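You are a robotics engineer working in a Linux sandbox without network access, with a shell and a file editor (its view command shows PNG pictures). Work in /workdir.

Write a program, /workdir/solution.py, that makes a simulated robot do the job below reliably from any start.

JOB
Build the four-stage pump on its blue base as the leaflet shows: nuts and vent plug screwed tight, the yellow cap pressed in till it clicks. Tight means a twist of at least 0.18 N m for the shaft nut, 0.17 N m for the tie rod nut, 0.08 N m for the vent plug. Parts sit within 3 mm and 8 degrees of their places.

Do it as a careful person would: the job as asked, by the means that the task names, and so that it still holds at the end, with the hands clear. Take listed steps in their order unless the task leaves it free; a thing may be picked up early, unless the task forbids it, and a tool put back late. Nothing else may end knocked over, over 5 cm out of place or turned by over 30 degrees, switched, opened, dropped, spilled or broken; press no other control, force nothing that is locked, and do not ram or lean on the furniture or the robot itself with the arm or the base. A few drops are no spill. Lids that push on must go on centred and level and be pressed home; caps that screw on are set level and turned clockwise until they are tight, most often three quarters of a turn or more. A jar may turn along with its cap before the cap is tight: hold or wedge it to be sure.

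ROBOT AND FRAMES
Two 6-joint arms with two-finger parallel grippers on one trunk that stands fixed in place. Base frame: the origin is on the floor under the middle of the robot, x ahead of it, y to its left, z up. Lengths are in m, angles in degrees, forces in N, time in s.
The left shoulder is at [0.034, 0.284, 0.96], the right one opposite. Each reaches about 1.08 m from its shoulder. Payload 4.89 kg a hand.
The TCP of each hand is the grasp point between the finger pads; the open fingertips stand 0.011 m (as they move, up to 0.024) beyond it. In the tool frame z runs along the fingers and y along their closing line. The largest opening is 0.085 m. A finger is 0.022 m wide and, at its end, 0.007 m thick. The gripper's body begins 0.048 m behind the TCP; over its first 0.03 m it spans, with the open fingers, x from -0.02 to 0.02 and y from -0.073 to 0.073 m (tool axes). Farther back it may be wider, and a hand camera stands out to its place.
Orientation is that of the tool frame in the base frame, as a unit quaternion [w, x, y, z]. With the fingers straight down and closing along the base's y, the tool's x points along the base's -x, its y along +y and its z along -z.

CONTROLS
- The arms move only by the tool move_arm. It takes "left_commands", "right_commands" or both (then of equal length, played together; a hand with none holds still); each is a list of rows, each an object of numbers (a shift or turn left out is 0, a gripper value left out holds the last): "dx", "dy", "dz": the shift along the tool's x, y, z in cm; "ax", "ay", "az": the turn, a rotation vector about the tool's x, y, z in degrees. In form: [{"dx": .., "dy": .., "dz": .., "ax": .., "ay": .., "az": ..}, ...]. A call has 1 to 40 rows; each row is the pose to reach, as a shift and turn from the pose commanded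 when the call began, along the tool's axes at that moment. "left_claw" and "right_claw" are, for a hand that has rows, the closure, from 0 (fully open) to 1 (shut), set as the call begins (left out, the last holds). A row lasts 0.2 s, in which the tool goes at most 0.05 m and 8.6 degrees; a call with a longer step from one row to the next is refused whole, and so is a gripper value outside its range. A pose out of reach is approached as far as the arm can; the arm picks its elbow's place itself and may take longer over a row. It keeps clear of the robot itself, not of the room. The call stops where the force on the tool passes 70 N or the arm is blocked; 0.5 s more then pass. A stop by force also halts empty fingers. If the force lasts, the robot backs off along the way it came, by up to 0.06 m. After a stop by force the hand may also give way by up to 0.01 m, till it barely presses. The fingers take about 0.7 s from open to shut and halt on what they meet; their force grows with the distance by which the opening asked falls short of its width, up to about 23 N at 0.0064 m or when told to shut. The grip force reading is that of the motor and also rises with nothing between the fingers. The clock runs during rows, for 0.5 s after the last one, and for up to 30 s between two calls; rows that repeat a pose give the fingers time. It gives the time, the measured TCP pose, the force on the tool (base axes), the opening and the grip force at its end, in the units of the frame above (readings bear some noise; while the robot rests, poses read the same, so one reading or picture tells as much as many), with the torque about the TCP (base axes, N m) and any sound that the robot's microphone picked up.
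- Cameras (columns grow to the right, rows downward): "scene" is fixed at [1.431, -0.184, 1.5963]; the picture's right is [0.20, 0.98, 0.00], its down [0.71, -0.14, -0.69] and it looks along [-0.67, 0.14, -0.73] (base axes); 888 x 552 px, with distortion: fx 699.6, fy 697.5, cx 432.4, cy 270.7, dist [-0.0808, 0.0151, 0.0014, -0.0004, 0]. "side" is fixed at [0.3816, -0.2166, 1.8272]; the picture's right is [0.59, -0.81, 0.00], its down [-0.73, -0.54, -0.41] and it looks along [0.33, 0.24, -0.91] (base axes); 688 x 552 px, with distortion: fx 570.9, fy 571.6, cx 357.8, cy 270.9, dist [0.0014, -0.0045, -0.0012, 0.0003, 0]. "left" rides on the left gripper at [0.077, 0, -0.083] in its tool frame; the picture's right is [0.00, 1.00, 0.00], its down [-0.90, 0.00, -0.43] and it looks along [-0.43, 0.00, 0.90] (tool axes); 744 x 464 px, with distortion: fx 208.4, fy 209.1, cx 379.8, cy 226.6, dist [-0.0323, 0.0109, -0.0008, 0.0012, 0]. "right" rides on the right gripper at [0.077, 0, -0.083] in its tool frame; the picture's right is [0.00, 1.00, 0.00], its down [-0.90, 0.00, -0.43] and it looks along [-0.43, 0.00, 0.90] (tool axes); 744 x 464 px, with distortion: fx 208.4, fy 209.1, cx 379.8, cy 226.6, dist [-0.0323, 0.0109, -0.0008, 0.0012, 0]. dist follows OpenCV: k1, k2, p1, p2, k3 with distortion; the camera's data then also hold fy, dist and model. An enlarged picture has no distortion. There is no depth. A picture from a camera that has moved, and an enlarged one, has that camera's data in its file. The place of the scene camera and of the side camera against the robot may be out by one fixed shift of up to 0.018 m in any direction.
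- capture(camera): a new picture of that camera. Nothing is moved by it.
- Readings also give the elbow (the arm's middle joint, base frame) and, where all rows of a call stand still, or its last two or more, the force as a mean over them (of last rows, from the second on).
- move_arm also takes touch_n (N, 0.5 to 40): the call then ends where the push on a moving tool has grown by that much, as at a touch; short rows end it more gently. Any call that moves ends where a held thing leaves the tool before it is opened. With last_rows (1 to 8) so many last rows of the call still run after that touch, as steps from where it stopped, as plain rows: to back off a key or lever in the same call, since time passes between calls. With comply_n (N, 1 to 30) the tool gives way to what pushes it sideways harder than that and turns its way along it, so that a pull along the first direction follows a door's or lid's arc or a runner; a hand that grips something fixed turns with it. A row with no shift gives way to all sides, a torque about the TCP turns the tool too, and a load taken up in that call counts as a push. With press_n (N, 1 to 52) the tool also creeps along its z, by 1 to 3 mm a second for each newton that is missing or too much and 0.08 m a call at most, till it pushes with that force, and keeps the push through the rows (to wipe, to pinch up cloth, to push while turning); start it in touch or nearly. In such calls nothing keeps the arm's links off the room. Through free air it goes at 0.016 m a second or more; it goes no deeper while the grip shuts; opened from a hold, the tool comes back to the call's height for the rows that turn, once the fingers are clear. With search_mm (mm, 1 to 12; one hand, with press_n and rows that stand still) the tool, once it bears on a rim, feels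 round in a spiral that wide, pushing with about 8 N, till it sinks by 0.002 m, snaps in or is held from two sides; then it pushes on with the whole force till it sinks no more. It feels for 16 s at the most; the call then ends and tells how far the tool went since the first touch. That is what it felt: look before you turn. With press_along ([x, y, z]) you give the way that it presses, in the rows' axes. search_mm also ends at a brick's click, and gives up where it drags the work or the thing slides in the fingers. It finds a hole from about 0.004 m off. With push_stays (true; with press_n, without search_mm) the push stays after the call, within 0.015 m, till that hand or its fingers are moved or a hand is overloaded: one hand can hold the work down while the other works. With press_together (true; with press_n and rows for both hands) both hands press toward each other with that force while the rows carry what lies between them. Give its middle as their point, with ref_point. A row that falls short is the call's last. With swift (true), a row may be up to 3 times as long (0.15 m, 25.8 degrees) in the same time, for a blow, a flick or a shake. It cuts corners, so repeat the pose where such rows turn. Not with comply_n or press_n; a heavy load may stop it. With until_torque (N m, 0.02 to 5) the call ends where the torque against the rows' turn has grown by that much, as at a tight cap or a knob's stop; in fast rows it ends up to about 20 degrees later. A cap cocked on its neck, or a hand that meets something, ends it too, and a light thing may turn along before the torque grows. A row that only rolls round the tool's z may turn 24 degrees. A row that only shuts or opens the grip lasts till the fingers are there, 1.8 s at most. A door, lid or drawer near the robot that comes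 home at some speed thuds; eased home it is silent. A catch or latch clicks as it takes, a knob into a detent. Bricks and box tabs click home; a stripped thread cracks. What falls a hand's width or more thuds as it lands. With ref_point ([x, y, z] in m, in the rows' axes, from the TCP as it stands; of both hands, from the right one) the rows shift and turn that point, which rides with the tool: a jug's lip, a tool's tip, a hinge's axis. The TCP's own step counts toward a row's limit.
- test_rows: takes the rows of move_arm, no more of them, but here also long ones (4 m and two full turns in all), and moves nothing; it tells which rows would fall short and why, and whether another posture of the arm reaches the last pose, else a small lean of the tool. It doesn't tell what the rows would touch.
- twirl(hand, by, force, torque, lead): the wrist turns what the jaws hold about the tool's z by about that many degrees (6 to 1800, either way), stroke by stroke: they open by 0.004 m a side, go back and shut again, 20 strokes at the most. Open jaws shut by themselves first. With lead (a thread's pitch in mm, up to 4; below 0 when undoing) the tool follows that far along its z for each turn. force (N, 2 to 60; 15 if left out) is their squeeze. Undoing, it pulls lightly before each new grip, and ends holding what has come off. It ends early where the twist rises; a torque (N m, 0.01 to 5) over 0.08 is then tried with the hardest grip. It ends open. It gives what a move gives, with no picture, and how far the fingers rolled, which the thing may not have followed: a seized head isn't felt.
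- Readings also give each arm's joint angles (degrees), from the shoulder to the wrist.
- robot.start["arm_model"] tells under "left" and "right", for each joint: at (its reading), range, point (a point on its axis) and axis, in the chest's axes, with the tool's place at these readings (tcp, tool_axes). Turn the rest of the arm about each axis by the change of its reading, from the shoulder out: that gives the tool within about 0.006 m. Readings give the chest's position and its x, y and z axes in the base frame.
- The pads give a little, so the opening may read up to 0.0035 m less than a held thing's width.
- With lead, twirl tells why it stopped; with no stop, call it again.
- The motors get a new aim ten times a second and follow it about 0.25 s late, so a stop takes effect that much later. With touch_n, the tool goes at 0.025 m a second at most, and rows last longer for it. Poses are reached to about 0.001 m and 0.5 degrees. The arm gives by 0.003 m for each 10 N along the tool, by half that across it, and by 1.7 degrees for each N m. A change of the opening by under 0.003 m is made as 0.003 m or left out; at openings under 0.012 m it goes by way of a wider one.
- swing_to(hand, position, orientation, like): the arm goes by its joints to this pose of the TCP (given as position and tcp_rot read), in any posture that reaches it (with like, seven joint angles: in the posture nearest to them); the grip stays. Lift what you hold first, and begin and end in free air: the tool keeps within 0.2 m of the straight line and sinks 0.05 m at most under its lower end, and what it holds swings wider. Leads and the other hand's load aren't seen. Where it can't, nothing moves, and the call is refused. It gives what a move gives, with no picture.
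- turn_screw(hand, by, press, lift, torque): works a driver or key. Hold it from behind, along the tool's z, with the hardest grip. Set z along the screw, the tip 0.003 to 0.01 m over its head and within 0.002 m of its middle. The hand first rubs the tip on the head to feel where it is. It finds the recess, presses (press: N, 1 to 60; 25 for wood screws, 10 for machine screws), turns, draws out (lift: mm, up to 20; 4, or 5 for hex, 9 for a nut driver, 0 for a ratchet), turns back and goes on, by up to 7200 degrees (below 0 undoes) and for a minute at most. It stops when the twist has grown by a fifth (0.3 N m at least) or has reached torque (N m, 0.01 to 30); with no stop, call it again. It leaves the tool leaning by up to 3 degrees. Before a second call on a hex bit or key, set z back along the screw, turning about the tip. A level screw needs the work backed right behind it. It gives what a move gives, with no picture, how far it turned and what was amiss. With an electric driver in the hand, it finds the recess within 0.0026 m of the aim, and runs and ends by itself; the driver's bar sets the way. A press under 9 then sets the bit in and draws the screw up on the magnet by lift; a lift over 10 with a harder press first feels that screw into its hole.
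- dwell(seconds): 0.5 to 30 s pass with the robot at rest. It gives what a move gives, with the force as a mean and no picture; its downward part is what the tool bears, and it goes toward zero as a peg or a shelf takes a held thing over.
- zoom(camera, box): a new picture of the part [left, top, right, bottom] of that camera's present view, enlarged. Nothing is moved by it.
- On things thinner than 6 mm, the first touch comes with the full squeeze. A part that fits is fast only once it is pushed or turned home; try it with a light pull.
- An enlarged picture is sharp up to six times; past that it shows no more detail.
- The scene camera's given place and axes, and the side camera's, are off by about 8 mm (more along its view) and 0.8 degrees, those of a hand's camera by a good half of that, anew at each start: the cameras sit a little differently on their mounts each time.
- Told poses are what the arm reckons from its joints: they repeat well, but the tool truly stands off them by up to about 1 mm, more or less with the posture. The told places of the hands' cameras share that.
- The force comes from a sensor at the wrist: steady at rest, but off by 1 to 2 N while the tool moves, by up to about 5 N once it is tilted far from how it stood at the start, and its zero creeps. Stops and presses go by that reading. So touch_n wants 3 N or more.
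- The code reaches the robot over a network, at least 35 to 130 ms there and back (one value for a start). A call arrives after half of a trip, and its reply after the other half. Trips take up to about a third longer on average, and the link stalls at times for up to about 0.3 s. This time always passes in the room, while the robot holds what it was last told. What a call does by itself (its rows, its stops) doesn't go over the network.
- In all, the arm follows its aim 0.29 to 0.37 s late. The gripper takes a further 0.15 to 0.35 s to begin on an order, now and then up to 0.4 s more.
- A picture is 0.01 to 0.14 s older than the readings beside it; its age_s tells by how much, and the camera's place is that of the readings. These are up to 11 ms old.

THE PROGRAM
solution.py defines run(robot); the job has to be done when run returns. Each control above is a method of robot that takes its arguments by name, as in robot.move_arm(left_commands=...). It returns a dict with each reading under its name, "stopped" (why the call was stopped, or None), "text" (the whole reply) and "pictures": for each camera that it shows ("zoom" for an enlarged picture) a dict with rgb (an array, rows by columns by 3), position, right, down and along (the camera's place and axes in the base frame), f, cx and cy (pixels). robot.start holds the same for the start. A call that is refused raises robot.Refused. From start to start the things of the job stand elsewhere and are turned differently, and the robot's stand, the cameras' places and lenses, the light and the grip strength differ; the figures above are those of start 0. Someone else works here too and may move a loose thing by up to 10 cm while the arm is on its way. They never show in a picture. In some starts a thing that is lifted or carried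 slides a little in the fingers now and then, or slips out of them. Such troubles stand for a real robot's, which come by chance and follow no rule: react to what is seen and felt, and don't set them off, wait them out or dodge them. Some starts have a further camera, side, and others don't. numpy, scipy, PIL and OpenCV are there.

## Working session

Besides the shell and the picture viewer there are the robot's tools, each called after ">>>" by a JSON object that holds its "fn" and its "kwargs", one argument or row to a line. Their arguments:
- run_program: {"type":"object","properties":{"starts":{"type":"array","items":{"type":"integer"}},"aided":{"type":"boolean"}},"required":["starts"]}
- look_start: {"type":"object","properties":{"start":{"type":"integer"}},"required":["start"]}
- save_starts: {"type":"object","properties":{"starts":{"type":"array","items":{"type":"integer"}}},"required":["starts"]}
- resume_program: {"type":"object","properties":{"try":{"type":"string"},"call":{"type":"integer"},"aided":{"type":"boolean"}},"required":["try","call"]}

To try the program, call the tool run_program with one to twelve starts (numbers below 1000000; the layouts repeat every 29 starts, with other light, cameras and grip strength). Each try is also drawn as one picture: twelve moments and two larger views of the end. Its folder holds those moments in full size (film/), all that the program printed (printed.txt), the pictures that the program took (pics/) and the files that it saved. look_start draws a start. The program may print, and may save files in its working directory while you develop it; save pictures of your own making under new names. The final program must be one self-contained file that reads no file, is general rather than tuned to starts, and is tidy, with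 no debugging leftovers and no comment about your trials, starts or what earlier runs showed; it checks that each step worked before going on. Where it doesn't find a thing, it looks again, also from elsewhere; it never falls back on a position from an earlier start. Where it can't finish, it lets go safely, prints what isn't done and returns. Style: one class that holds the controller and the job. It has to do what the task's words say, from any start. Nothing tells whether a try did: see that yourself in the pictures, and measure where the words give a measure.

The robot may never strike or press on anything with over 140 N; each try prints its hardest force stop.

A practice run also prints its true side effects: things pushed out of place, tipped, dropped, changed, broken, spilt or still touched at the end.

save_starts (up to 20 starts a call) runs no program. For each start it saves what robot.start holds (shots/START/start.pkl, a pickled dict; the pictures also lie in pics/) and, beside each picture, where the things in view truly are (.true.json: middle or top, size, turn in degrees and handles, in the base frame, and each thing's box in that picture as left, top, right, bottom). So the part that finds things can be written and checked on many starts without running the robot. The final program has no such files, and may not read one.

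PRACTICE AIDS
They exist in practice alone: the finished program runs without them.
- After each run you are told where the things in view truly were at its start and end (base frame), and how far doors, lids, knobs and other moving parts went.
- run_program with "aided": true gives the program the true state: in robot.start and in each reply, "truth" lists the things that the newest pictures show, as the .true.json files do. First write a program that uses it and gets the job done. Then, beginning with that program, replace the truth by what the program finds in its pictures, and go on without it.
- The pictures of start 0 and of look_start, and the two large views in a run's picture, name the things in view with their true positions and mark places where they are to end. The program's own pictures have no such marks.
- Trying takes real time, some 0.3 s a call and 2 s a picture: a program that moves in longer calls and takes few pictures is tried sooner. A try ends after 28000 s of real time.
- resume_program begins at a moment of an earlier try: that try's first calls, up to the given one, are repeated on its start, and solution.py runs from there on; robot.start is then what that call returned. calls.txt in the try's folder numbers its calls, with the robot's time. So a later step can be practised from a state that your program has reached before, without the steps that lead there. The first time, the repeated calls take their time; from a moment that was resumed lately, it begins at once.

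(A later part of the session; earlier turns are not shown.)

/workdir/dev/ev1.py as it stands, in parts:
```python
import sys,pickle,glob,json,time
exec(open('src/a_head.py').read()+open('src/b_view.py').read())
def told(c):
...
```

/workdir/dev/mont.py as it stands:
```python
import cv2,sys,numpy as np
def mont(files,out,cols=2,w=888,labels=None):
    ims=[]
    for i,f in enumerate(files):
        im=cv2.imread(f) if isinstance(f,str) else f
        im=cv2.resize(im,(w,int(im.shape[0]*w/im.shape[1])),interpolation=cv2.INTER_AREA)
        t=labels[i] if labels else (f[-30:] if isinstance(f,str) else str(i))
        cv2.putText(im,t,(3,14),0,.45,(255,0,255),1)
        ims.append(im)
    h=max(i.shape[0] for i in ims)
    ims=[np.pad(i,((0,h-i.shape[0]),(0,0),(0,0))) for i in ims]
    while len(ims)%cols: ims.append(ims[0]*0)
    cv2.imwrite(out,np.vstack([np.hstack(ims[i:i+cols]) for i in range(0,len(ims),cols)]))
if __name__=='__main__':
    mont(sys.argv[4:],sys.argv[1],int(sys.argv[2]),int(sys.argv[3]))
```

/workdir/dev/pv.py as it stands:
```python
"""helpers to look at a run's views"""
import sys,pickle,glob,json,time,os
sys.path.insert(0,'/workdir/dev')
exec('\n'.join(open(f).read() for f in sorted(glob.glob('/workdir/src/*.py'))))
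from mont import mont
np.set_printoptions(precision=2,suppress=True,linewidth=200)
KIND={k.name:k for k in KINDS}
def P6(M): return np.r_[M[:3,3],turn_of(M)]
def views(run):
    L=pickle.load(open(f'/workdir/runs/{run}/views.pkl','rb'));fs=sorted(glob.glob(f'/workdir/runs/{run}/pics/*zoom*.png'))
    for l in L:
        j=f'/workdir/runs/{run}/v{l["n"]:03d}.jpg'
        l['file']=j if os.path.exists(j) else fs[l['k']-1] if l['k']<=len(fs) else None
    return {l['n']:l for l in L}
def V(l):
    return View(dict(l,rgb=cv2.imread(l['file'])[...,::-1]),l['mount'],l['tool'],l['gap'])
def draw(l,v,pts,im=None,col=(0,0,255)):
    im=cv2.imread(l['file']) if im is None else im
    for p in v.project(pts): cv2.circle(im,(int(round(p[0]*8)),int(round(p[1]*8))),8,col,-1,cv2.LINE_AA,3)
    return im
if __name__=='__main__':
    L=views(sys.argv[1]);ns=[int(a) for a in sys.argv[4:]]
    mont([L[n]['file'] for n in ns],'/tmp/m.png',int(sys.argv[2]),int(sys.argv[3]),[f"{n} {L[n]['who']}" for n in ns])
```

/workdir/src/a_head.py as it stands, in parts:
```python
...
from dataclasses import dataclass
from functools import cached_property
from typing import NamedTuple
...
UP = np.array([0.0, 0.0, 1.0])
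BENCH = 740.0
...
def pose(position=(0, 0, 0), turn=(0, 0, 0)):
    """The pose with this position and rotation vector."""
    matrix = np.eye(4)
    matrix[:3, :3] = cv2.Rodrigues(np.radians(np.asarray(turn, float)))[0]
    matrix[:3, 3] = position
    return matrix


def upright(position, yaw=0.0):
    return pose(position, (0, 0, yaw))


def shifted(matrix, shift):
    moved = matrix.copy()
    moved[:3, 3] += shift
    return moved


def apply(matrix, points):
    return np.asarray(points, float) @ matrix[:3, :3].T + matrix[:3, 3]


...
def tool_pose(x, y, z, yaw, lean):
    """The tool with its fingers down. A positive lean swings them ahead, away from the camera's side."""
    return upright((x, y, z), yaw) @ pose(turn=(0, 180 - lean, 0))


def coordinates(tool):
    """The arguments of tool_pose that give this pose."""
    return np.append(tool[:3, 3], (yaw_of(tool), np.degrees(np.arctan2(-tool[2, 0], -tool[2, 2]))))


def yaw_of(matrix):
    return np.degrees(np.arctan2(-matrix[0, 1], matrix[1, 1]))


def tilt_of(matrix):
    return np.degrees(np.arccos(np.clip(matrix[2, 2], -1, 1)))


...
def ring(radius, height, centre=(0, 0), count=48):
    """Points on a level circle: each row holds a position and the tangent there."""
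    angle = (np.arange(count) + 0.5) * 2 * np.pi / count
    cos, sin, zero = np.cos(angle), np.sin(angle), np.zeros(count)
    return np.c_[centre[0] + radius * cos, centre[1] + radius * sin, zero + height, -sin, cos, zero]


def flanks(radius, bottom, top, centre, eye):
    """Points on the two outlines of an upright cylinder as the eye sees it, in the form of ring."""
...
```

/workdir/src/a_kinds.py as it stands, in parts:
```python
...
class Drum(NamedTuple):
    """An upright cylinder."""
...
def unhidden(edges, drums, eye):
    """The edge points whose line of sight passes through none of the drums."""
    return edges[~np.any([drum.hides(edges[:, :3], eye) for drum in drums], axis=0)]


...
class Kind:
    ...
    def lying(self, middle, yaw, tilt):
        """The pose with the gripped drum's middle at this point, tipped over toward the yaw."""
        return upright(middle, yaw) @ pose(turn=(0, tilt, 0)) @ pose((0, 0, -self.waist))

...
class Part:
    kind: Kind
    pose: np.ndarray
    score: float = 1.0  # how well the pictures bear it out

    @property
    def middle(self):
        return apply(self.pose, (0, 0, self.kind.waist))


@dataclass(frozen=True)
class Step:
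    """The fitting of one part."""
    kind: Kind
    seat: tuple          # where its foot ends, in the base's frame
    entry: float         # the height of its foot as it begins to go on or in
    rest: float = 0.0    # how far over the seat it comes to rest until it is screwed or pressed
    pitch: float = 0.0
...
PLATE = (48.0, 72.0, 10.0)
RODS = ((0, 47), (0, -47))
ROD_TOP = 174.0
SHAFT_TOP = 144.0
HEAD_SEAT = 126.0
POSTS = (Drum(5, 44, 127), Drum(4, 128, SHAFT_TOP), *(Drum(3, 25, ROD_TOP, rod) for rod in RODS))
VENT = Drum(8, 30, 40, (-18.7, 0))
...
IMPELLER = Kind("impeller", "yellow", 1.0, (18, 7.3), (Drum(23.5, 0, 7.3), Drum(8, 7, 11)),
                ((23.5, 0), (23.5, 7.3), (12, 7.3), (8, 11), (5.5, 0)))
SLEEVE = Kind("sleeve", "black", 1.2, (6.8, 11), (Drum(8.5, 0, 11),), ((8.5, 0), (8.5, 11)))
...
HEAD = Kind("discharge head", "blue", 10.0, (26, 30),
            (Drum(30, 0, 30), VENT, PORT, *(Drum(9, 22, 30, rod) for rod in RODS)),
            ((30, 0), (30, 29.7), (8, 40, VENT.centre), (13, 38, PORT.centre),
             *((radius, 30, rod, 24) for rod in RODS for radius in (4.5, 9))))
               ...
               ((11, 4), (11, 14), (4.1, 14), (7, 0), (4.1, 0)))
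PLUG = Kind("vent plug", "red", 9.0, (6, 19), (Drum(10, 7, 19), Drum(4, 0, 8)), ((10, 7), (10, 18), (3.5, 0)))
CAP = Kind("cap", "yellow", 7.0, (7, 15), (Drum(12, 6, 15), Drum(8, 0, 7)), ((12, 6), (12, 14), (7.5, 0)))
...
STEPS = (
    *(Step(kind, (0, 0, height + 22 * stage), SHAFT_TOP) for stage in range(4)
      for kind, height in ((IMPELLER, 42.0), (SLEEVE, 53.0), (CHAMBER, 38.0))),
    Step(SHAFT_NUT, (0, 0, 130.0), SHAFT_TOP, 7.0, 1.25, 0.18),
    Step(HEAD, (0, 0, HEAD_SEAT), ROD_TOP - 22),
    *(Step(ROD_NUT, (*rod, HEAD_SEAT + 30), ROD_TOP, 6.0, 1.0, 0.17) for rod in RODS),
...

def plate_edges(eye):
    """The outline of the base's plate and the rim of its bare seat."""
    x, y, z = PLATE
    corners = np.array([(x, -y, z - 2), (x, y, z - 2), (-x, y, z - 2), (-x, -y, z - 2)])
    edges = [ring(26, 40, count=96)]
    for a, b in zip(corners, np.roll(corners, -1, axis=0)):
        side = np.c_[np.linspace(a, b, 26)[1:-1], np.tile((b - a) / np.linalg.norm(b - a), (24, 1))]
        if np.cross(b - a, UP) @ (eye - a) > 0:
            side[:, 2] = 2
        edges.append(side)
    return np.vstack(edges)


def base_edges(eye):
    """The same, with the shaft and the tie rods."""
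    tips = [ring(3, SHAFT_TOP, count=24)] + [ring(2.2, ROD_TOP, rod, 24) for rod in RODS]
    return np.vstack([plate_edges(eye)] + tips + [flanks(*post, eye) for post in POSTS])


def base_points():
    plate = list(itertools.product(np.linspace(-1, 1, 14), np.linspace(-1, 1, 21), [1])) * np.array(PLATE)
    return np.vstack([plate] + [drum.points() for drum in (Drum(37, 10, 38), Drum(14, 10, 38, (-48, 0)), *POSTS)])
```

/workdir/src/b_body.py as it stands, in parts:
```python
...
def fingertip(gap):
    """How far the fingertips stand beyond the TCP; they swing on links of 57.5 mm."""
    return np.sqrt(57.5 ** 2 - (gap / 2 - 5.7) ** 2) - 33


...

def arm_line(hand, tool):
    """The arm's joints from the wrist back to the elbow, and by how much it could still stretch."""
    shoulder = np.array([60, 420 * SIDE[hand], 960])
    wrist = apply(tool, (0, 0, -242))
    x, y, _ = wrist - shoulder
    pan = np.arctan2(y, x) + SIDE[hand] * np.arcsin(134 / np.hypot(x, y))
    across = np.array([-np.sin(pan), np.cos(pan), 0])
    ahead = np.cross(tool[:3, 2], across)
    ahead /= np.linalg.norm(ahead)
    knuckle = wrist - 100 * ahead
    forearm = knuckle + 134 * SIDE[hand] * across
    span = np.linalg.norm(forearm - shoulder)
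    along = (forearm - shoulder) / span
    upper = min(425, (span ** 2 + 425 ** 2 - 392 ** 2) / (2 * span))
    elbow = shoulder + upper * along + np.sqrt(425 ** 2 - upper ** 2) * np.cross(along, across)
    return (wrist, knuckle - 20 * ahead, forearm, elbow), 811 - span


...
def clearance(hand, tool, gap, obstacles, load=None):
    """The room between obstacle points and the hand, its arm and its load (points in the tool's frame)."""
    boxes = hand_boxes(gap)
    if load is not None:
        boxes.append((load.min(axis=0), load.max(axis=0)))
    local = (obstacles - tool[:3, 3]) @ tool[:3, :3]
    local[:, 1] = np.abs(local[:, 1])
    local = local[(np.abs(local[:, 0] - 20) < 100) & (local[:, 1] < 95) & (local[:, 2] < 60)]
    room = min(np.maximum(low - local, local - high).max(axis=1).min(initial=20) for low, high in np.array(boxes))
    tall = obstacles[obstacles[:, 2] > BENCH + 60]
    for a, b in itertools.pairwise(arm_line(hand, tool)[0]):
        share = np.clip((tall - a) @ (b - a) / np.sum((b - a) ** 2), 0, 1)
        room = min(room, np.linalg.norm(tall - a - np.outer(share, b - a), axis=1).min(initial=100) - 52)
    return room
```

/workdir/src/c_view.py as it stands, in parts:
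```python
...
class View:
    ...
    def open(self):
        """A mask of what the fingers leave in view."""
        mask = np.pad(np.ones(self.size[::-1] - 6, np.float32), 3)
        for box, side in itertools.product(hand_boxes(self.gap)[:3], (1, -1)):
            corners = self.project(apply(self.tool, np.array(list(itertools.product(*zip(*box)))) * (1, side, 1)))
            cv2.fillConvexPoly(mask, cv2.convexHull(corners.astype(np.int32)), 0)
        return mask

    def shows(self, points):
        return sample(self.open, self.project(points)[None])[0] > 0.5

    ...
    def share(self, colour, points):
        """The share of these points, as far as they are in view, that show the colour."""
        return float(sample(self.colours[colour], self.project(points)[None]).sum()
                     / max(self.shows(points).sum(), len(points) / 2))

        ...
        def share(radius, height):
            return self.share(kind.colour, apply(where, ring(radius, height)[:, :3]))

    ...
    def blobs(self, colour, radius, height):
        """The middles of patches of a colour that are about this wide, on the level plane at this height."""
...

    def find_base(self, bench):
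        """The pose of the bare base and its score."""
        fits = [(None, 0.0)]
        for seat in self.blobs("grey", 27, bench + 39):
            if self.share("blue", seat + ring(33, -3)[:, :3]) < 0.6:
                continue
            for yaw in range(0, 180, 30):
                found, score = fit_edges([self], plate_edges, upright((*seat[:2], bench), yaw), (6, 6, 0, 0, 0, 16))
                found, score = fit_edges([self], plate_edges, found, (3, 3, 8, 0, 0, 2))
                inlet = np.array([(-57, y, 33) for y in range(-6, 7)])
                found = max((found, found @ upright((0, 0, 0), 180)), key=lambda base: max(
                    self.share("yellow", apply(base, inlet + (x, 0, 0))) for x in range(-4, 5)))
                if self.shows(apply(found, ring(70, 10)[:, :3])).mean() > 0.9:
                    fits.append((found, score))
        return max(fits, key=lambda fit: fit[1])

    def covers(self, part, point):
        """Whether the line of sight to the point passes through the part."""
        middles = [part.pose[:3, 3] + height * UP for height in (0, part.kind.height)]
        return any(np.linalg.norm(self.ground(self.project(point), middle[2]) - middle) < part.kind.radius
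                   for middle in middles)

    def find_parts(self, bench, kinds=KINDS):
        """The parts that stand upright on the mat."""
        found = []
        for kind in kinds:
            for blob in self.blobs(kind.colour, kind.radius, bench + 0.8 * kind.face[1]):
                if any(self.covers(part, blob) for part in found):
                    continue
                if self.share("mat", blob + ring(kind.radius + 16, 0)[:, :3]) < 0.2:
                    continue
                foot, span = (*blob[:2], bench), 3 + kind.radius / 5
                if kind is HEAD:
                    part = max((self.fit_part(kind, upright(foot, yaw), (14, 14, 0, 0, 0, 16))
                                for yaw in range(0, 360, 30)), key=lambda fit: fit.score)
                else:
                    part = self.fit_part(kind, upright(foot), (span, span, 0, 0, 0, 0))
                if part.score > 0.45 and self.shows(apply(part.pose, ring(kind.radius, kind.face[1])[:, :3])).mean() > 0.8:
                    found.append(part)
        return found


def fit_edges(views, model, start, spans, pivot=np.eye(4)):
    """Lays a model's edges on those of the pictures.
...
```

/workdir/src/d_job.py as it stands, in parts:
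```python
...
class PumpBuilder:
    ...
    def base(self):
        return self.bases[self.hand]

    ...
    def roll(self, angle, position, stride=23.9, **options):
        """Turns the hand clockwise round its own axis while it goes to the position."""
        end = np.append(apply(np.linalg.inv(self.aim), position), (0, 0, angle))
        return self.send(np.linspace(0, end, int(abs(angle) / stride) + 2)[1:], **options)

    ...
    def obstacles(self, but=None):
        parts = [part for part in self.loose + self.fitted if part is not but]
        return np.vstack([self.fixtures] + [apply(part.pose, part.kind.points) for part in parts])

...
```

```bash
cd /workdir && python3 - <<'E'
s=open('src/a_kinds.py').read()
s=s.replace("((23.5, 0), (23.5, 7.3), (12, 7.3), (8, 11), (5.5, 0))","((23.4, 0), (23.6, 7.5), (12, 7.7), (8, 10.7), (5.5, 0))")
s=s.replace("((10, 7), (10, 18), (3.5, 0))","((10, 7), (10, 18), (3.3, 0))")
s=s.replace('''    score: float = 1.0  # how well the pictures bear it out
''','''    score: float = 1.0  # how well the pictures bear it out
    sure: bool = True   # whether its kind and its attitude are beyond doubt
''')
s=s.replace('''        return apply(self.pose, (0, 0, self.kind.waist))
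''','''        return apply(self.pose, (0, 0, self.kind.waist))

    @property
    def points(self):
        return apply(self.pose, self.kind.points)

    @property
    def standing(self):
        return tilt_of(self.pose) < 10
''')
a=s.index('def plate_edges');b=s.index('def base_points')
s=s[:a]+'''def plate_edges(eye):
    """The outline of the base's plate."""
    x, y, z = PLATE
    corners = np.array([(x, -y, z - 2), (x, y, z - 2), (-x, y, z - 2), (-x, -y, z - 2)])
    edges = []
    for a, b in zip(corners, np.roll(corners, -1, axis=0)):
        side = np.c_[np.linspace(a, b, 26)[1:-1], np.tile((b - a) / np.linalg.norm(b - a), (24, 1))]
        if np.cross(b - a, UP) @ (eye - a) > 0:
            side[:, 2] = 2
        edges.append(side)
    return np.vstack(edges)


def base_edges(fitted, eye):
    """The edges of the plate, the seat, the shaft and the tie rods that the fitted parts leave in view."""
    rings = [ring(26, 40, count=96), ring(3, SHAFT_TOP, count=24)] + [ring(2.2, ROD_TOP, rod, 24) for rod in RODS]
    drums = [Drum(part.kind.radius, z, z + part.kind.height, (x, y))
             for part in fitted for x, y, z in [part.pose[:3, 3]]]
    return unhidden(np.vstack([plate_edges(eye)] + rings + [flanks(*post, eye) for post in POSTS]), [BODY] + drums, eye)


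'''+s[b:]
s=s.replace("(Drum(37, 10, 38), Drum(14, 10, 38, (-48, 0)), *POSTS)","(BODY, INLET, *POSTS)")
s=s.replace("POSTS = (","BODY = Drum(37, 10, 38)\nINLET = Drum(14, 10, 38, (-48, 0))\nPOSTS = (")
open('src/a_kinds.py','w').write(s)

s=open('src/a_head.py').read()
s=s.replace('''    return np.append(tool[:3, 3], (yaw_of(tool), np.degrees(np.arctan2(-tool[2, 0], -tool[2, 2]))))
''','''    return np.append(tool[:3, 3], (yaw_of(tool), lean_of(tool)))
''')
s=s.replace('''def tilt_of(''','''def lean_of(tool):
    return np.degrees(np.arctan2(-tool[2, 0], -tool[2, 2]))


def tilt_of(''')
s=s.replace("from functools import cached_property","from functools import cached_property, partial")
open('src/a_head.py','w').write(s)

s=open('src/b_body.py').read()
s=s.replace('''def arm_line(''','''def pinch(part, yaw, lean):
    """The tool's pose on a part in any attitude. The pads reach just past its middle, with their lower corner
    clear of what it lies on."""
    depth, angle = part.kind.radius / 5, np.radians(lean)
    room = part.middle[2] - part.points[:, 2].min() - 1 - depth * np.cos(angle)
    offset = np.sign(lean) * np.clip(11 - room / max(abs(np.sin(angle)), 0.01), 0, 8)
    return tool_pose(*part.middle, yaw, lean) @ pose((-offset, 0, depth - fingertip(2 * part.kind.radius)))


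def rightings(part):
    """Ways to take a fallen part, each with the hand's lean that stands it up or, from upside down, on its side."""
    heading, tilt = np.degrees(np.arctan2(part.pose[1, 2], part.pose[0, 2])), tilt_of(part.pose)
    turn = min(tilt, 90) if tilt < 98 else tilt - 90
    for yaw in range(0, 360, 20) if tilt > 170 else [heading]:
        for low in np.linspace(-52, 38 - turn, 1 + int(90 - turn) // 10):
            yield pinch(part, yaw, low), low + turn
            yield pinch(part, yaw + 180, low + turn), low


def liftings(part):
    """Ways to take a fallen part that leave it as it lies, in the form of rightings."""
    for take, _ in rightings(part):
        for lean in (0, 20, -20, 38, -40):
            yield pinch(part, yaw_of(take), lean), lean


def arm_line(''')
s=s.replace('''    tall = obstacles[obstacles[:, 2] > BENCH + 60]
    for a, b in itertools.pairwise(arm_line(hand, tool)[0]):
''','''    for a, b in itertools.pairwise(arm_line(hand, tool)[0]):
        tall = obstacles[obstacles[:, 2] > min(a[2], b[2]) - 72]
''')
open('src/b_body.py','w').write(s)

s=open('src/c_view.py').read()
a=s.index('    def find_base');b=s.index('    def covers')
s=s[:a]+'''    def find_base(self, bench, fitted):
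        """The pose of the base and its score."""
        fits = [(None, 0.0)]
        for blob, yaw in itertools.product(self.blobs("blue", 65, bench + 12), range(0, 180, 20)):
            found, _ = fit_edges([self], plate_edges, upright((*blob[:2], bench), yaw), (30, 30, 0, 0, 0, 11))
            found, score = fit_edges([self], partial(base_edges, fitted), found, (3, 3, 0, 0, 0, 2))
            inlet = np.array([(-57, y, 33) for y in range(-6, 7)])
            found = max((found, found @ upright((0, 0, 0), 180)), key=lambda base: max(
                self.share("yellow", apply(base, inlet + (x, 0, 0))) for x in range(-4, 5)) + 0.1 * base[0, 0])
            if self.shows(apply(found, ring(70, 10)[:, :3])).mean() > 0.85:
                fits.append((found, score))
        return max(fits, key=lambda fit: fit[1])

'''+s[b:]
a=s.index('    def covers');b=s.index('    def find_parts')
s=s[:a]+'''    def covers(self, drums, where, point):
        """Whether the line of sight to the point passes through a thing of these drums at this pose."""
        point, eye = apply(np.linalg.inv(where), [point + 0.3 * (point - self.eye), self.eye])
        return not len(unhidden(point[None], drums, eye))

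'''+s[b:]
s=s.replace("if any(self.covers(part, blob) for part in found):","if any(self.covers(part.kind.drums, part.pose, blob) for part in found):")
s+='''

def best_fits(views, kind, starts, stages, pivot):
    """Fits a part from several starts and through the spans of each stage, in which the worse half drops out."""
    for spans in stages:
        parts = sorted((Part(kind, *fit_edges(views, kind.edges, start, spans, pivot)) for start in starts),
                       key=lambda part: -part.score)
        starts = [part.pose for part in parts[:1 + len(parts) // 2]]
    return parts


def identify(views, kind, point, bench):
    """The part that lies near the point in any attitude, or None, from pictures taken from several sides."""
    if kind is HEAD:
        attitudes = [(yaw, 0) for yaw in range(0, 360, 10)]
    else:
        attitudes = [(yaw, tilt) for tilt, step in ((0, 360), (45, 45), (90, 20), (135, 45), (180, 360))
                     for yaw in range(0, 360, step) if tilt <= 90 or kind is not SLEEVE]
    starts = [Part(kind, kind.lying(point, *attitude)) for attitude in attitudes]
    starts = [shifted(start.pose, (bench + 4 - start.points[:, 2].min()) * UP) for start in starts]
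    span, spin = 6 + kind.radius / 2.5, 6 * (kind is HEAD)
    stages = (span, span, span, 0, 0, 0), (2.5, 2.5, 2.5, 18, 18, spin), (1.5, 1.5, 1.5, 7, 7, spin)
    return next((part for part in best_fits(views, kind, starts, stages, pose((0, 0, kind.waist)))
                 if part.score > 0.5 and part.points[:, 2].min() > bench - 2.3), None)
'''
open('src/c_view.py','w').write(s)
E
cat > dev/ev8.py <<'E'
from pv import *
for r in ('014_start3','014_start5','014_start8','014_start16','013_start0','013_start11','013_start4'):
    L=views(r);last={l['hand']:l for l in L.values()};o=[];t=time.time()
    for n,l in L.items():
        if l['who']=='overlook' and (n<30 or r<'014'):
            l['mount']=last[l['hand']]['mount'];B=last[l['hand']]['base']
            b,s=V(l).find_base(740,[Part(x.kind,pose(x.seat)) for x in STEPS[:l['step']]])
            if b is not None:o.append((n,*(b-B)[:2,3].round().tolist(),round(yaw_of(b)),round(s,2)))
    print(r,o,round(time.time()-t))
E
cd dev; python3 ev8.py
```

```text
014_start3 [(12, 0.0, 0.0, 0, 0.86), (26, 1.0, 1.0, 0, 0.84)] 1
014_start5 [(12, -0.0, 0.0, 0, 0.9), (26, 0.0, 0.0, 0, 0.89)] 1
014_start8 [(12, -0.0, 0.0, 0, 0.89), (26, -0.0, 1.0, 0, 0.89)] 1
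014_start16 [(12, -0.0, -0.0, 0, 0.85), (26, 1.0, 0.0, 0, 0.82)] 1
013_start0 [(12, 0.0, -0.0, 0, 0.91), (26, 0.0, -0.0, 0, 0.79)] 1
013_start11 [(4, 10.0, 37.0, 34, 0.21), (6, 1.0, -1.0, 0, 0.92), (10, 0.0, -0.0, 0, 0.89), (12, -18.0, 28.0, 67, 0.25), (26, 1.0, 1.0, 0, 0.9), (72, 0.0, -0.0, 0, 0.91)] 3
013_start4 [(6, 37.0, 39.0, 50, 0.21), (12, -0.0, 0.0, 0, 0.93), (26, 0.0, 1.0, 0, 0.89)] 2
```

```bash
cd /workdir && wc -l src/* dev/*.py && cat src/a_head.py src/a_kinds.py
```

```text
   97 src/a_head.py
  165 src/a_kinds.py
   95 src/b_body.py
  235 src/c_view.py
  583 src/d_job.py
   32 dev/ba0.py
   30 dev/ev1.py
   20 dev/ev2.py
   31 dev/ev3.py
   14 dev/ev4.py
   31 dev/ev5.py
   27 dev/ev6.py
   24 dev/ev7.py
    9 dev/ev8.py
   38 dev/exp1.py
   25 dev/exp2.py
   22 dev/exp3.py
   42 dev/lib0.py
   13 dev/make.py
   15 dev/mont.py
   36 dev/prof.py
   23 dev/pv.py
   23 dev/reach.py
   70 dev/tail.py
    9 dev/unwrap.py
   18 dev/x1.py
   20 dev/x2.py
   37 dev/x3.py
 1784 total
"""Builds the four-stage pump: four times impeller, sleeve and chamber, then the shaft nut, the
discharge head, two tie rod nuts, the vent plug and the cap.

Lengths are in millimetres and angles in degrees; only the calls to the robot convert them.
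A pose is a 4 x 4 matrix. A part's frame has its origin under the part's middle and z along its axis.
"""
import itertools
from dataclasses import dataclass
from functools import cached_property, partial
from typing import NamedTuple

import cv2
import numpy as np
from scipy.ndimage import binary_fill_holes, binary_opening, maximum_filter1d
from scipy.optimize import least_squares
from scipy.spatial.transform import Rotation

HANDS = ("left", "right")
SIDE = {"left": 1, "right": -1}
UP = np.array([0.0, 0.0, 1.0])
BENCH = 740.0


# Poses

def pose(position=(0, 0, 0), turn=(0, 0, 0)):
    """The pose with this position and rotation vector."""
    matrix = np.eye(4)
    matrix[:3, :3] = cv2.Rodrigues(np.radians(np.asarray(turn, float)))[0]
    matrix[:3, 3] = position
    return matrix


def upright(position, yaw=0.0):
    return pose(position, (0, 0, yaw))


def shifted(matrix, shift):
    moved = matrix.copy()
    moved[:3, 3] += shift
    return moved


def apply(matrix, points):
    return np.asarray(points, float) @ matrix[:3, :3].T + matrix[:3, 3]


def turn_of(matrix):
    return Rotation.from_matrix(matrix[:3, :3]).as_rotvec(degrees=True)


def tool_pose(x, y, z, yaw, lean):
    """The tool with its fingers down. A positive lean swings them ahead, away from the camera's side."""
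    return upright((x, y, z), yaw) @ pose(turn=(0, 180 - lean, 0))


def coordinates(tool):
    """The arguments of tool_pose that give this pose."""
    return np.append(tool[:3, 3], (yaw_of(tool), lean_of(tool)))


def yaw_of(matrix):
    return np.degrees(np.arctan2(-matrix[0, 1], matrix[1, 1]))


def lean_of(tool):
    return np.degrees(np.arctan2(-tool[2, 0], -tool[2, 2]))


def tilt_of(matrix):
    return np.degrees(np.arccos(np.clip(matrix[2, 2], -1, 1)))


def wrapped(angle):
    return (angle + 180) % 360 - 180


def apart(a, b):
    """The level distance between two poses."""
    return float(np.linalg.norm(a[:2, 3] - b[:2, 3]))


def ring(radius, height, centre=(0, 0), count=48):
    """Points on a level circle: each row holds a position and the tangent there."""
    angle = (np.arange(count) + 0.5) * 2 * np.pi / count
    cos, sin, zero = np.cos(angle), np.sin(angle), np.zeros(count)
    return np.c_[centre[0] + radius * cos, centre[1] + radius * sin, zero + height, -sin, cos, zero]


def flanks(radius, bottom, top, centre, eye):
    """Points on the two outlines of an upright cylinder as the eye sees it, in the form of ring."""
    sight = eye - (centre[0], centre[1], top)
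    across = np.cross(sight, UP)
    count = int((top - bottom) * np.linalg.norm(across) / np.linalg.norm(sight) / 1.2)
    across *= radius / np.linalg.norm(across)
    return np.reshape([(*(centre[:2] + side * across[:2]), z, *UP)
                       for side in (1, -1) for z in np.linspace(bottom, top, count + 2)[1:-1]], (-1, 6))
# The parts

class Drum(NamedTuple):
    """An upright cylinder."""
    radius: float
    bottom: float
    top: float
    centre: tuple = (0, 0)

    def points(self):
        """Points on its side and its top."""
        rings = [(self.radius, z) for z in np.linspace(self.top, self.bottom, int(self.top - self.bottom) // 7 + 2)]
        rings += [(radius, self.top) for radius in np.arange(self.radius - 6, 0, -6.0)]
        return np.vstack([ring(radius, z, self.centre, int(radius) + 5)[:, :3] for radius, z in rings])

    def hides(self, points, eye):
        """Whether the line from each point to the eye passes through the drum."""
        sight, offset = eye - points, points[:, :2] - self.centre
        ends = (np.array([[self.bottom + 0.3], [self.top - 0.3]]) - points[:, 2]) / (sight[:, 2] + 1e-9)
        first, last = np.sort(np.clip(ends, 0, 1), axis=0)
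        nearest = np.clip(-np.sum(offset * sight[:, :2], axis=1) / np.sum(sight[:, :2] ** 2, axis=1), first, last)
        return (last > first) & (np.hypot(*(offset + nearest[:, None] * sight[:, :2]).T) < self.radius - 0.3)


def unhidden(edges, drums, eye):
    """The edge points whose line of sight passes through none of the drums."""
    return edges[~np.any([drum.hides(edges[:, :3], eye) for drum in drums], axis=0)]


@dataclass(frozen=True)
class Kind:
    """The look and the measures of one kind of part."""
    name: str
    colour: str
    grip: float   # height of the fingertips over the part's foot when it is held
    face: tuple   # (radius, height) of a ring on the top face that shows the colour
    drums: tuple  # what the part is made up of, the gripped drum first
    rims: tuple   # its round edges, as arguments of ring

    @property
    def radius(self):
        return self.drums[0].radius

    @property
    def height(self):
        return max(drum.top for drum in self.drums)

    @property
    def waist(self):
        """The height of the gripped drum's middle."""
        return (self.drums[0].bottom + self.drums[0].top) / 2

    @property
    def extent(self):
        return max(drum.radius + np.hypot(*drum.centre) for drum in self.drums)

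    @cached_property
    def points(self):
        return np.vstack([drum.points() for drum in self.drums])

    def lying(self, middle, yaw, tilt):
        """The pose with the gripped drum's middle at this point, tipped over toward the yaw."""
        return upright(middle, yaw) @ pose(turn=(0, tilt, 0)) @ pose((0, 0, -self.waist))

    def edges(self, eye):
        """The edges that show from the eye, both in the part's frame."""
        edges = [ring(*rim) for rim in self.rims] + [flanks(*drum, eye) for drum in self.drums]
        return unhidden(np.vstack(edges), self.drums, eye)


@dataclass(eq=False)
class Part:
    kind: Kind
    pose: np.ndarray
    score: float = 1.0  # how well the pictures bear it out
    sure: bool = True   # whether its kind and its attitude are beyond doubt

    @property
    def middle(self):
        return apply(self.pose, (0, 0, self.kind.waist))

    @property
    def points(self):
        return apply(self.pose, self.kind.points)

    @property
    def standing(self):
        return tilt_of(self.pose) < 10


@dataclass(frozen=True)
class Step:
    """The fitting of one part."""
    kind: Kind
    seat: tuple          # where its foot ends, in the base's frame
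    entry: float         # the height of its foot as it begins to go on or in
    rest: float = 0.0    # how far over the seat it comes to rest until it is screwed or pressed
    pitch: float = 0.0
    torque: float = 0.0  # N m


# The base's frame has its origin on the bench under the shaft, and the inlet toward -x.
PLATE = (48.0, 72.0, 10.0)
RODS = ((0, 47), (0, -47))
ROD_TOP = 174.0
SHAFT_TOP = 144.0
HEAD_SEAT = 126.0
BODY = Drum(37, 10, 38)
INLET = Drum(14, 10, 38, (-48, 0))
POSTS = (Drum(5, 44, 127), Drum(4, 128, SHAFT_TOP), *(Drum(3, 25, ROD_TOP, rod) for rod in RODS))
VENT = Drum(8, 30, 40, (-18.7, 0))
PORT = Drum(13, 30, 38, (14.3, 0))

IMPELLER = Kind("impeller", "yellow", 1.0, (18, 7.3), (Drum(23.5, 0, 7.3), Drum(8, 7, 11)),
                ((23.4, 0), (23.6, 7.5), (12, 7.7), (8, 10.7), (5.5, 0)))
SLEEVE = Kind("sleeve", "black", 1.2, (6.8, 11), (Drum(8.5, 0, 11),), ((8.5, 0), (8.5, 11)))
CHAMBER = Kind("chamber", "grey", 9.0, (24.5, 25), (Drum(30, 0, 22), Drum(26, 21, 25)),
               ((30, 0), (30, 22), (11, 25), (27.3, 0)))
SHAFT_NUT = Kind("shaft nut", "grey", 5.5, (9, 14), (Drum(13, 4, 14), Drum(8, 0, 5)),
                 ((13.1, 4), (13.1, 14), (5.1, 14), (8, 0), (5.1, 0)))
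HEAD = Kind("discharge head", "blue", 10.0, (26, 30),
            (Drum(30, 0, 30), VENT, PORT, *(Drum(9, 22, 30, rod) for rod in RODS)),
            ((30, 0), (30, 29.7), (8, 40, VENT.centre), (13, 38, PORT.centre),
             *((radius, 30, rod, 24) for rod in RODS for radius in (4.5, 9))))
ROD_NUT = Kind("tie rod nut", "yellow", 3.0, (7.5, 14), (Drum(11, 4, 14), Drum(7, 0, 5)),
               ((11, 4), (11, 14), (4.1, 14), (7, 0), (4.1, 0)))
PLUG = Kind("vent plug", "red", 9.0, (6, 19), (Drum(10, 7, 19), Drum(4, 0, 8)), ((10, 7), (10, 18), (3.3, 0)))
CAP = Kind("cap", "yellow", 7.0, (7, 15), (Drum(12, 6, 15), Drum(8, 0, 7)), ((12, 6), (12, 14), (7.5, 0)))
KINDS = (CHAMBER, HEAD, IMPELLER, SHAFT_NUT, CAP, ROD_NUT, PLUG, SLEEVE)

STEPS = (
    *(Step(kind, (0, 0, height + 22 * stage), SHAFT_TOP) for stage in range(4)
      for kind, height in ((IMPELLER, 42.0), (SLEEVE, 53.0), (CHAMBER, 38.0))),
    Step(SHAFT_NUT, (0, 0, 130.0), SHAFT_TOP, 7.0, 1.25, 0.18),
    Step(HEAD, (0, 0, HEAD_SEAT), ROD_TOP - 22),
    *(Step(ROD_NUT, (*rod, HEAD_SEAT + 30), ROD_TOP, 6.0, 1.0, 0.17) for rod in RODS),
    Step(PLUG, (*VENT.centre, HEAD_SEAT + VENT.top - 7), HEAD_SEAT + VENT.top, 3.0, 1.0, 0.08),
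    Step(CAP, (*PORT.centre, HEAD_SEAT + PORT.top - 6), HEAD_SEAT + PORT.top, 1.5),
)


def plate_edges(eye):
    """The outline of the base's plate."""
    x, y, z = PLATE
    corners = np.array([(x, -y, z - 2), (x, y, z - 2), (-x, y, z - 2), (-x, -y, z - 2)])
    edges = []
    for a, b in zip(corners, np.roll(corners, -1, axis=0)):
        side = np.c_[np.linspace(a, b, 26)[1:-1], np.tile((b - a) / np.linalg.norm(b - a), (24, 1))]
        if np.cross(b - a, UP) @ (eye - a) > 0:
            side[:, 2] = 2
        edges.append(side)
    return np.vstack(edges)


def base_edges(fitted, eye):
    """The edges of the plate, the seat, the shaft and the tie rods that the fitted parts leave in view."""
    rings = [ring(26, 40, count=96), ring(3, SHAFT_TOP, count=24)] + [ring(2.2, ROD_TOP, rod, 24) for rod in RODS]
    drums = [Drum(part.kind.radius, z, z + part.kind.height, (x, y))
             for part in fitted for x, y, z in [part.pose[:3, 3]]]
    return unhidden(np.vstack([plate_edges(eye)] + rings + [flanks(*post, eye) for post in POSTS]), [BODY] + drums, eye)


def base_points():
    plate = list(itertools.product(np.linspace(-1, 1, 14), np.linspace(-1, 1, 21), [1])) * np.array(PLATE)
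    return np.vstack([plate] + [drum.points() for drum in (BODY, INLET, *POSTS)])
```

```bash
cd /workdir && cat src/b_body.py
```

```text
# The arms

def fingertip(gap):
    """How far the fingertips stand beyond the TCP; they swing on links of 57.5 mm."""
    return np.sqrt(57.5 ** 2 - (gap / 2 - 5.7) ** 2) - 33


def grasp(kind, yaw, lean):
    """The tool's pose in the frame of the part that it holds. Leaning pads grip near their lower corner."""
    offset = np.clip(0.37 * lean, -8, 8)
    height = kind.grip + (11 - abs(offset)) * np.sin(np.radians(abs(lean)))
    return tool_pose(0, 0, height, yaw, lean) @ pose((-offset, 0, -fingertip(2 * kind.radius)))


def pinch(part, yaw, lean):
    """The tool's pose on a part in any attitude. The pads reach just past its middle, with their lower corner
    clear of what it lies on."""
    depth, angle = part.kind.radius / 5, np.radians(lean)
    room = part.middle[2] - part.points[:, 2].min() - 1 - depth * np.cos(angle)
    offset = np.sign(lean) * np.clip(11 - room / max(abs(np.sin(angle)), 0.01), 0, 8)
    return tool_pose(*part.middle, yaw, lean) @ pose((-offset, 0, depth - fingertip(2 * part.kind.radius)))


def rightings(part):
    """Ways to take a fallen part, each with the hand's lean that stands it up or, from upside down, on its side."""
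    heading, tilt = np.degrees(np.arctan2(part.pose[1, 2], part.pose[0, 2])), tilt_of(part.pose)
    turn = min(tilt, 90) if tilt < 98 else tilt - 90
    for yaw in range(0, 360, 20) if tilt > 170 else [heading]:
        for low in np.linspace(-52, 38 - turn, 1 + int(90 - turn) // 10):
            yield pinch(part, yaw, low), low + turn
            yield pinch(part, yaw + 180, low + turn), low


def liftings(part):
    """Ways to take a fallen part that leave it as it lies, in the form of rightings."""
    for take, _ in rightings(part):
        for lean in (0, 20, -20, 38, -40):
            yield pinch(part, yaw_of(take), lean), lean


def arm_line(hand, tool):
    """The arm's joints from the wrist back to the elbow, and by how much it could still stretch."""
    shoulder = np.array([60, 420 * SIDE[hand], 960])
    wrist = apply(tool, (0, 0, -242))
    x, y, _ = wrist - shoulder
    pan = np.arctan2(y, x) + SIDE[hand] * np.arcsin(134 / np.hypot(x, y))
    across = np.array([-np.sin(pan), np.cos(pan), 0])
    ahead = np.cross(tool[:3, 2], across)
    ahead /= np.linalg.norm(ahead)
    knuckle = wrist - 100 * ahead
    forearm = knuckle + 134 * SIDE[hand] * across
    span = np.linalg.norm(forearm - shoulder)
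    along = (forearm - shoulder) / span
    upper = min(425, (span ** 2 + 425 ** 2 - 392 ** 2) / (2 * span))
    elbow = shoulder + upper * along + np.sqrt(425 ** 2 - upper ** 2) * np.cross(along, across)
    return (wrist, knuckle - 20 * ahead, forearm, elbow), 811 - span


def within_reach(hand, tool):
    """The pose, drawn toward the shoulder if the arm would fall short of it."""
    while True:
        joints, spare = arm_line(hand, tool)
        if spare >= 0:
            return tool
        back = (joints[3] - joints[2]) * (1, 1, 0)
        tool = shifted(tool, back * (0.5 - spare) / np.linalg.norm(back))


def hand_boxes(gap):
    """Boxes round the hand, in the tool's frame. Those of a finger stand for its mirror image too."""
    half, tip = gap / 2, fingertip(gap)
    return [
        ((-11, half, tip - 40), (11, half + 8, tip)),        # pad
        ((-14, half, tip - 45), (14, half + 18, tip - 24)),  # finger
        ((-20, half, -78), (20, half + 31, tip - 44)),       # its links
        ((-20, -64, -95), (20, 64, -48)),                    # palm
        ((-58, -22, -125), (100, 22, -76)),                  # camera and its counterpart
        ((-38, -38, -250), (38, 38, -78)),                   # wrist
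    ]


def clearance(hand, tool, gap, obstacles, load=None):
    """The room between obstacle points and the hand, its arm and its load (points in the tool's frame)."""
    boxes = hand_boxes(gap)
    if load is not None:
        boxes.append((load.min(axis=0), load.max(axis=0)))
    local = (obstacles - tool[:3, 3]) @ tool[:3, :3]
    local[:, 1] = np.abs(local[:, 1])
    local = local[(np.abs(local[:, 0] - 20) < 100) & (local[:, 1] < 95) & (local[:, 2] < 60)]
    room = min(np.maximum(low - local, local - high).max(axis=1).min(initial=20) for low, high in np.array(boxes))
    for a, b in itertools.pairwise(arm_line(hand, tool)[0]):
        tall = obstacles[obstacles[:, 2] > min(a[2], b[2]) - 72]
        share = np.clip((tall - a) @ (b - a) / np.sum((b - a) ** 2), 0, 1)
        room = min(room, np.linalg.norm(tall - a - np.outer(share, b - a), axis=1).min(initial=100) - 52)
    return room
```

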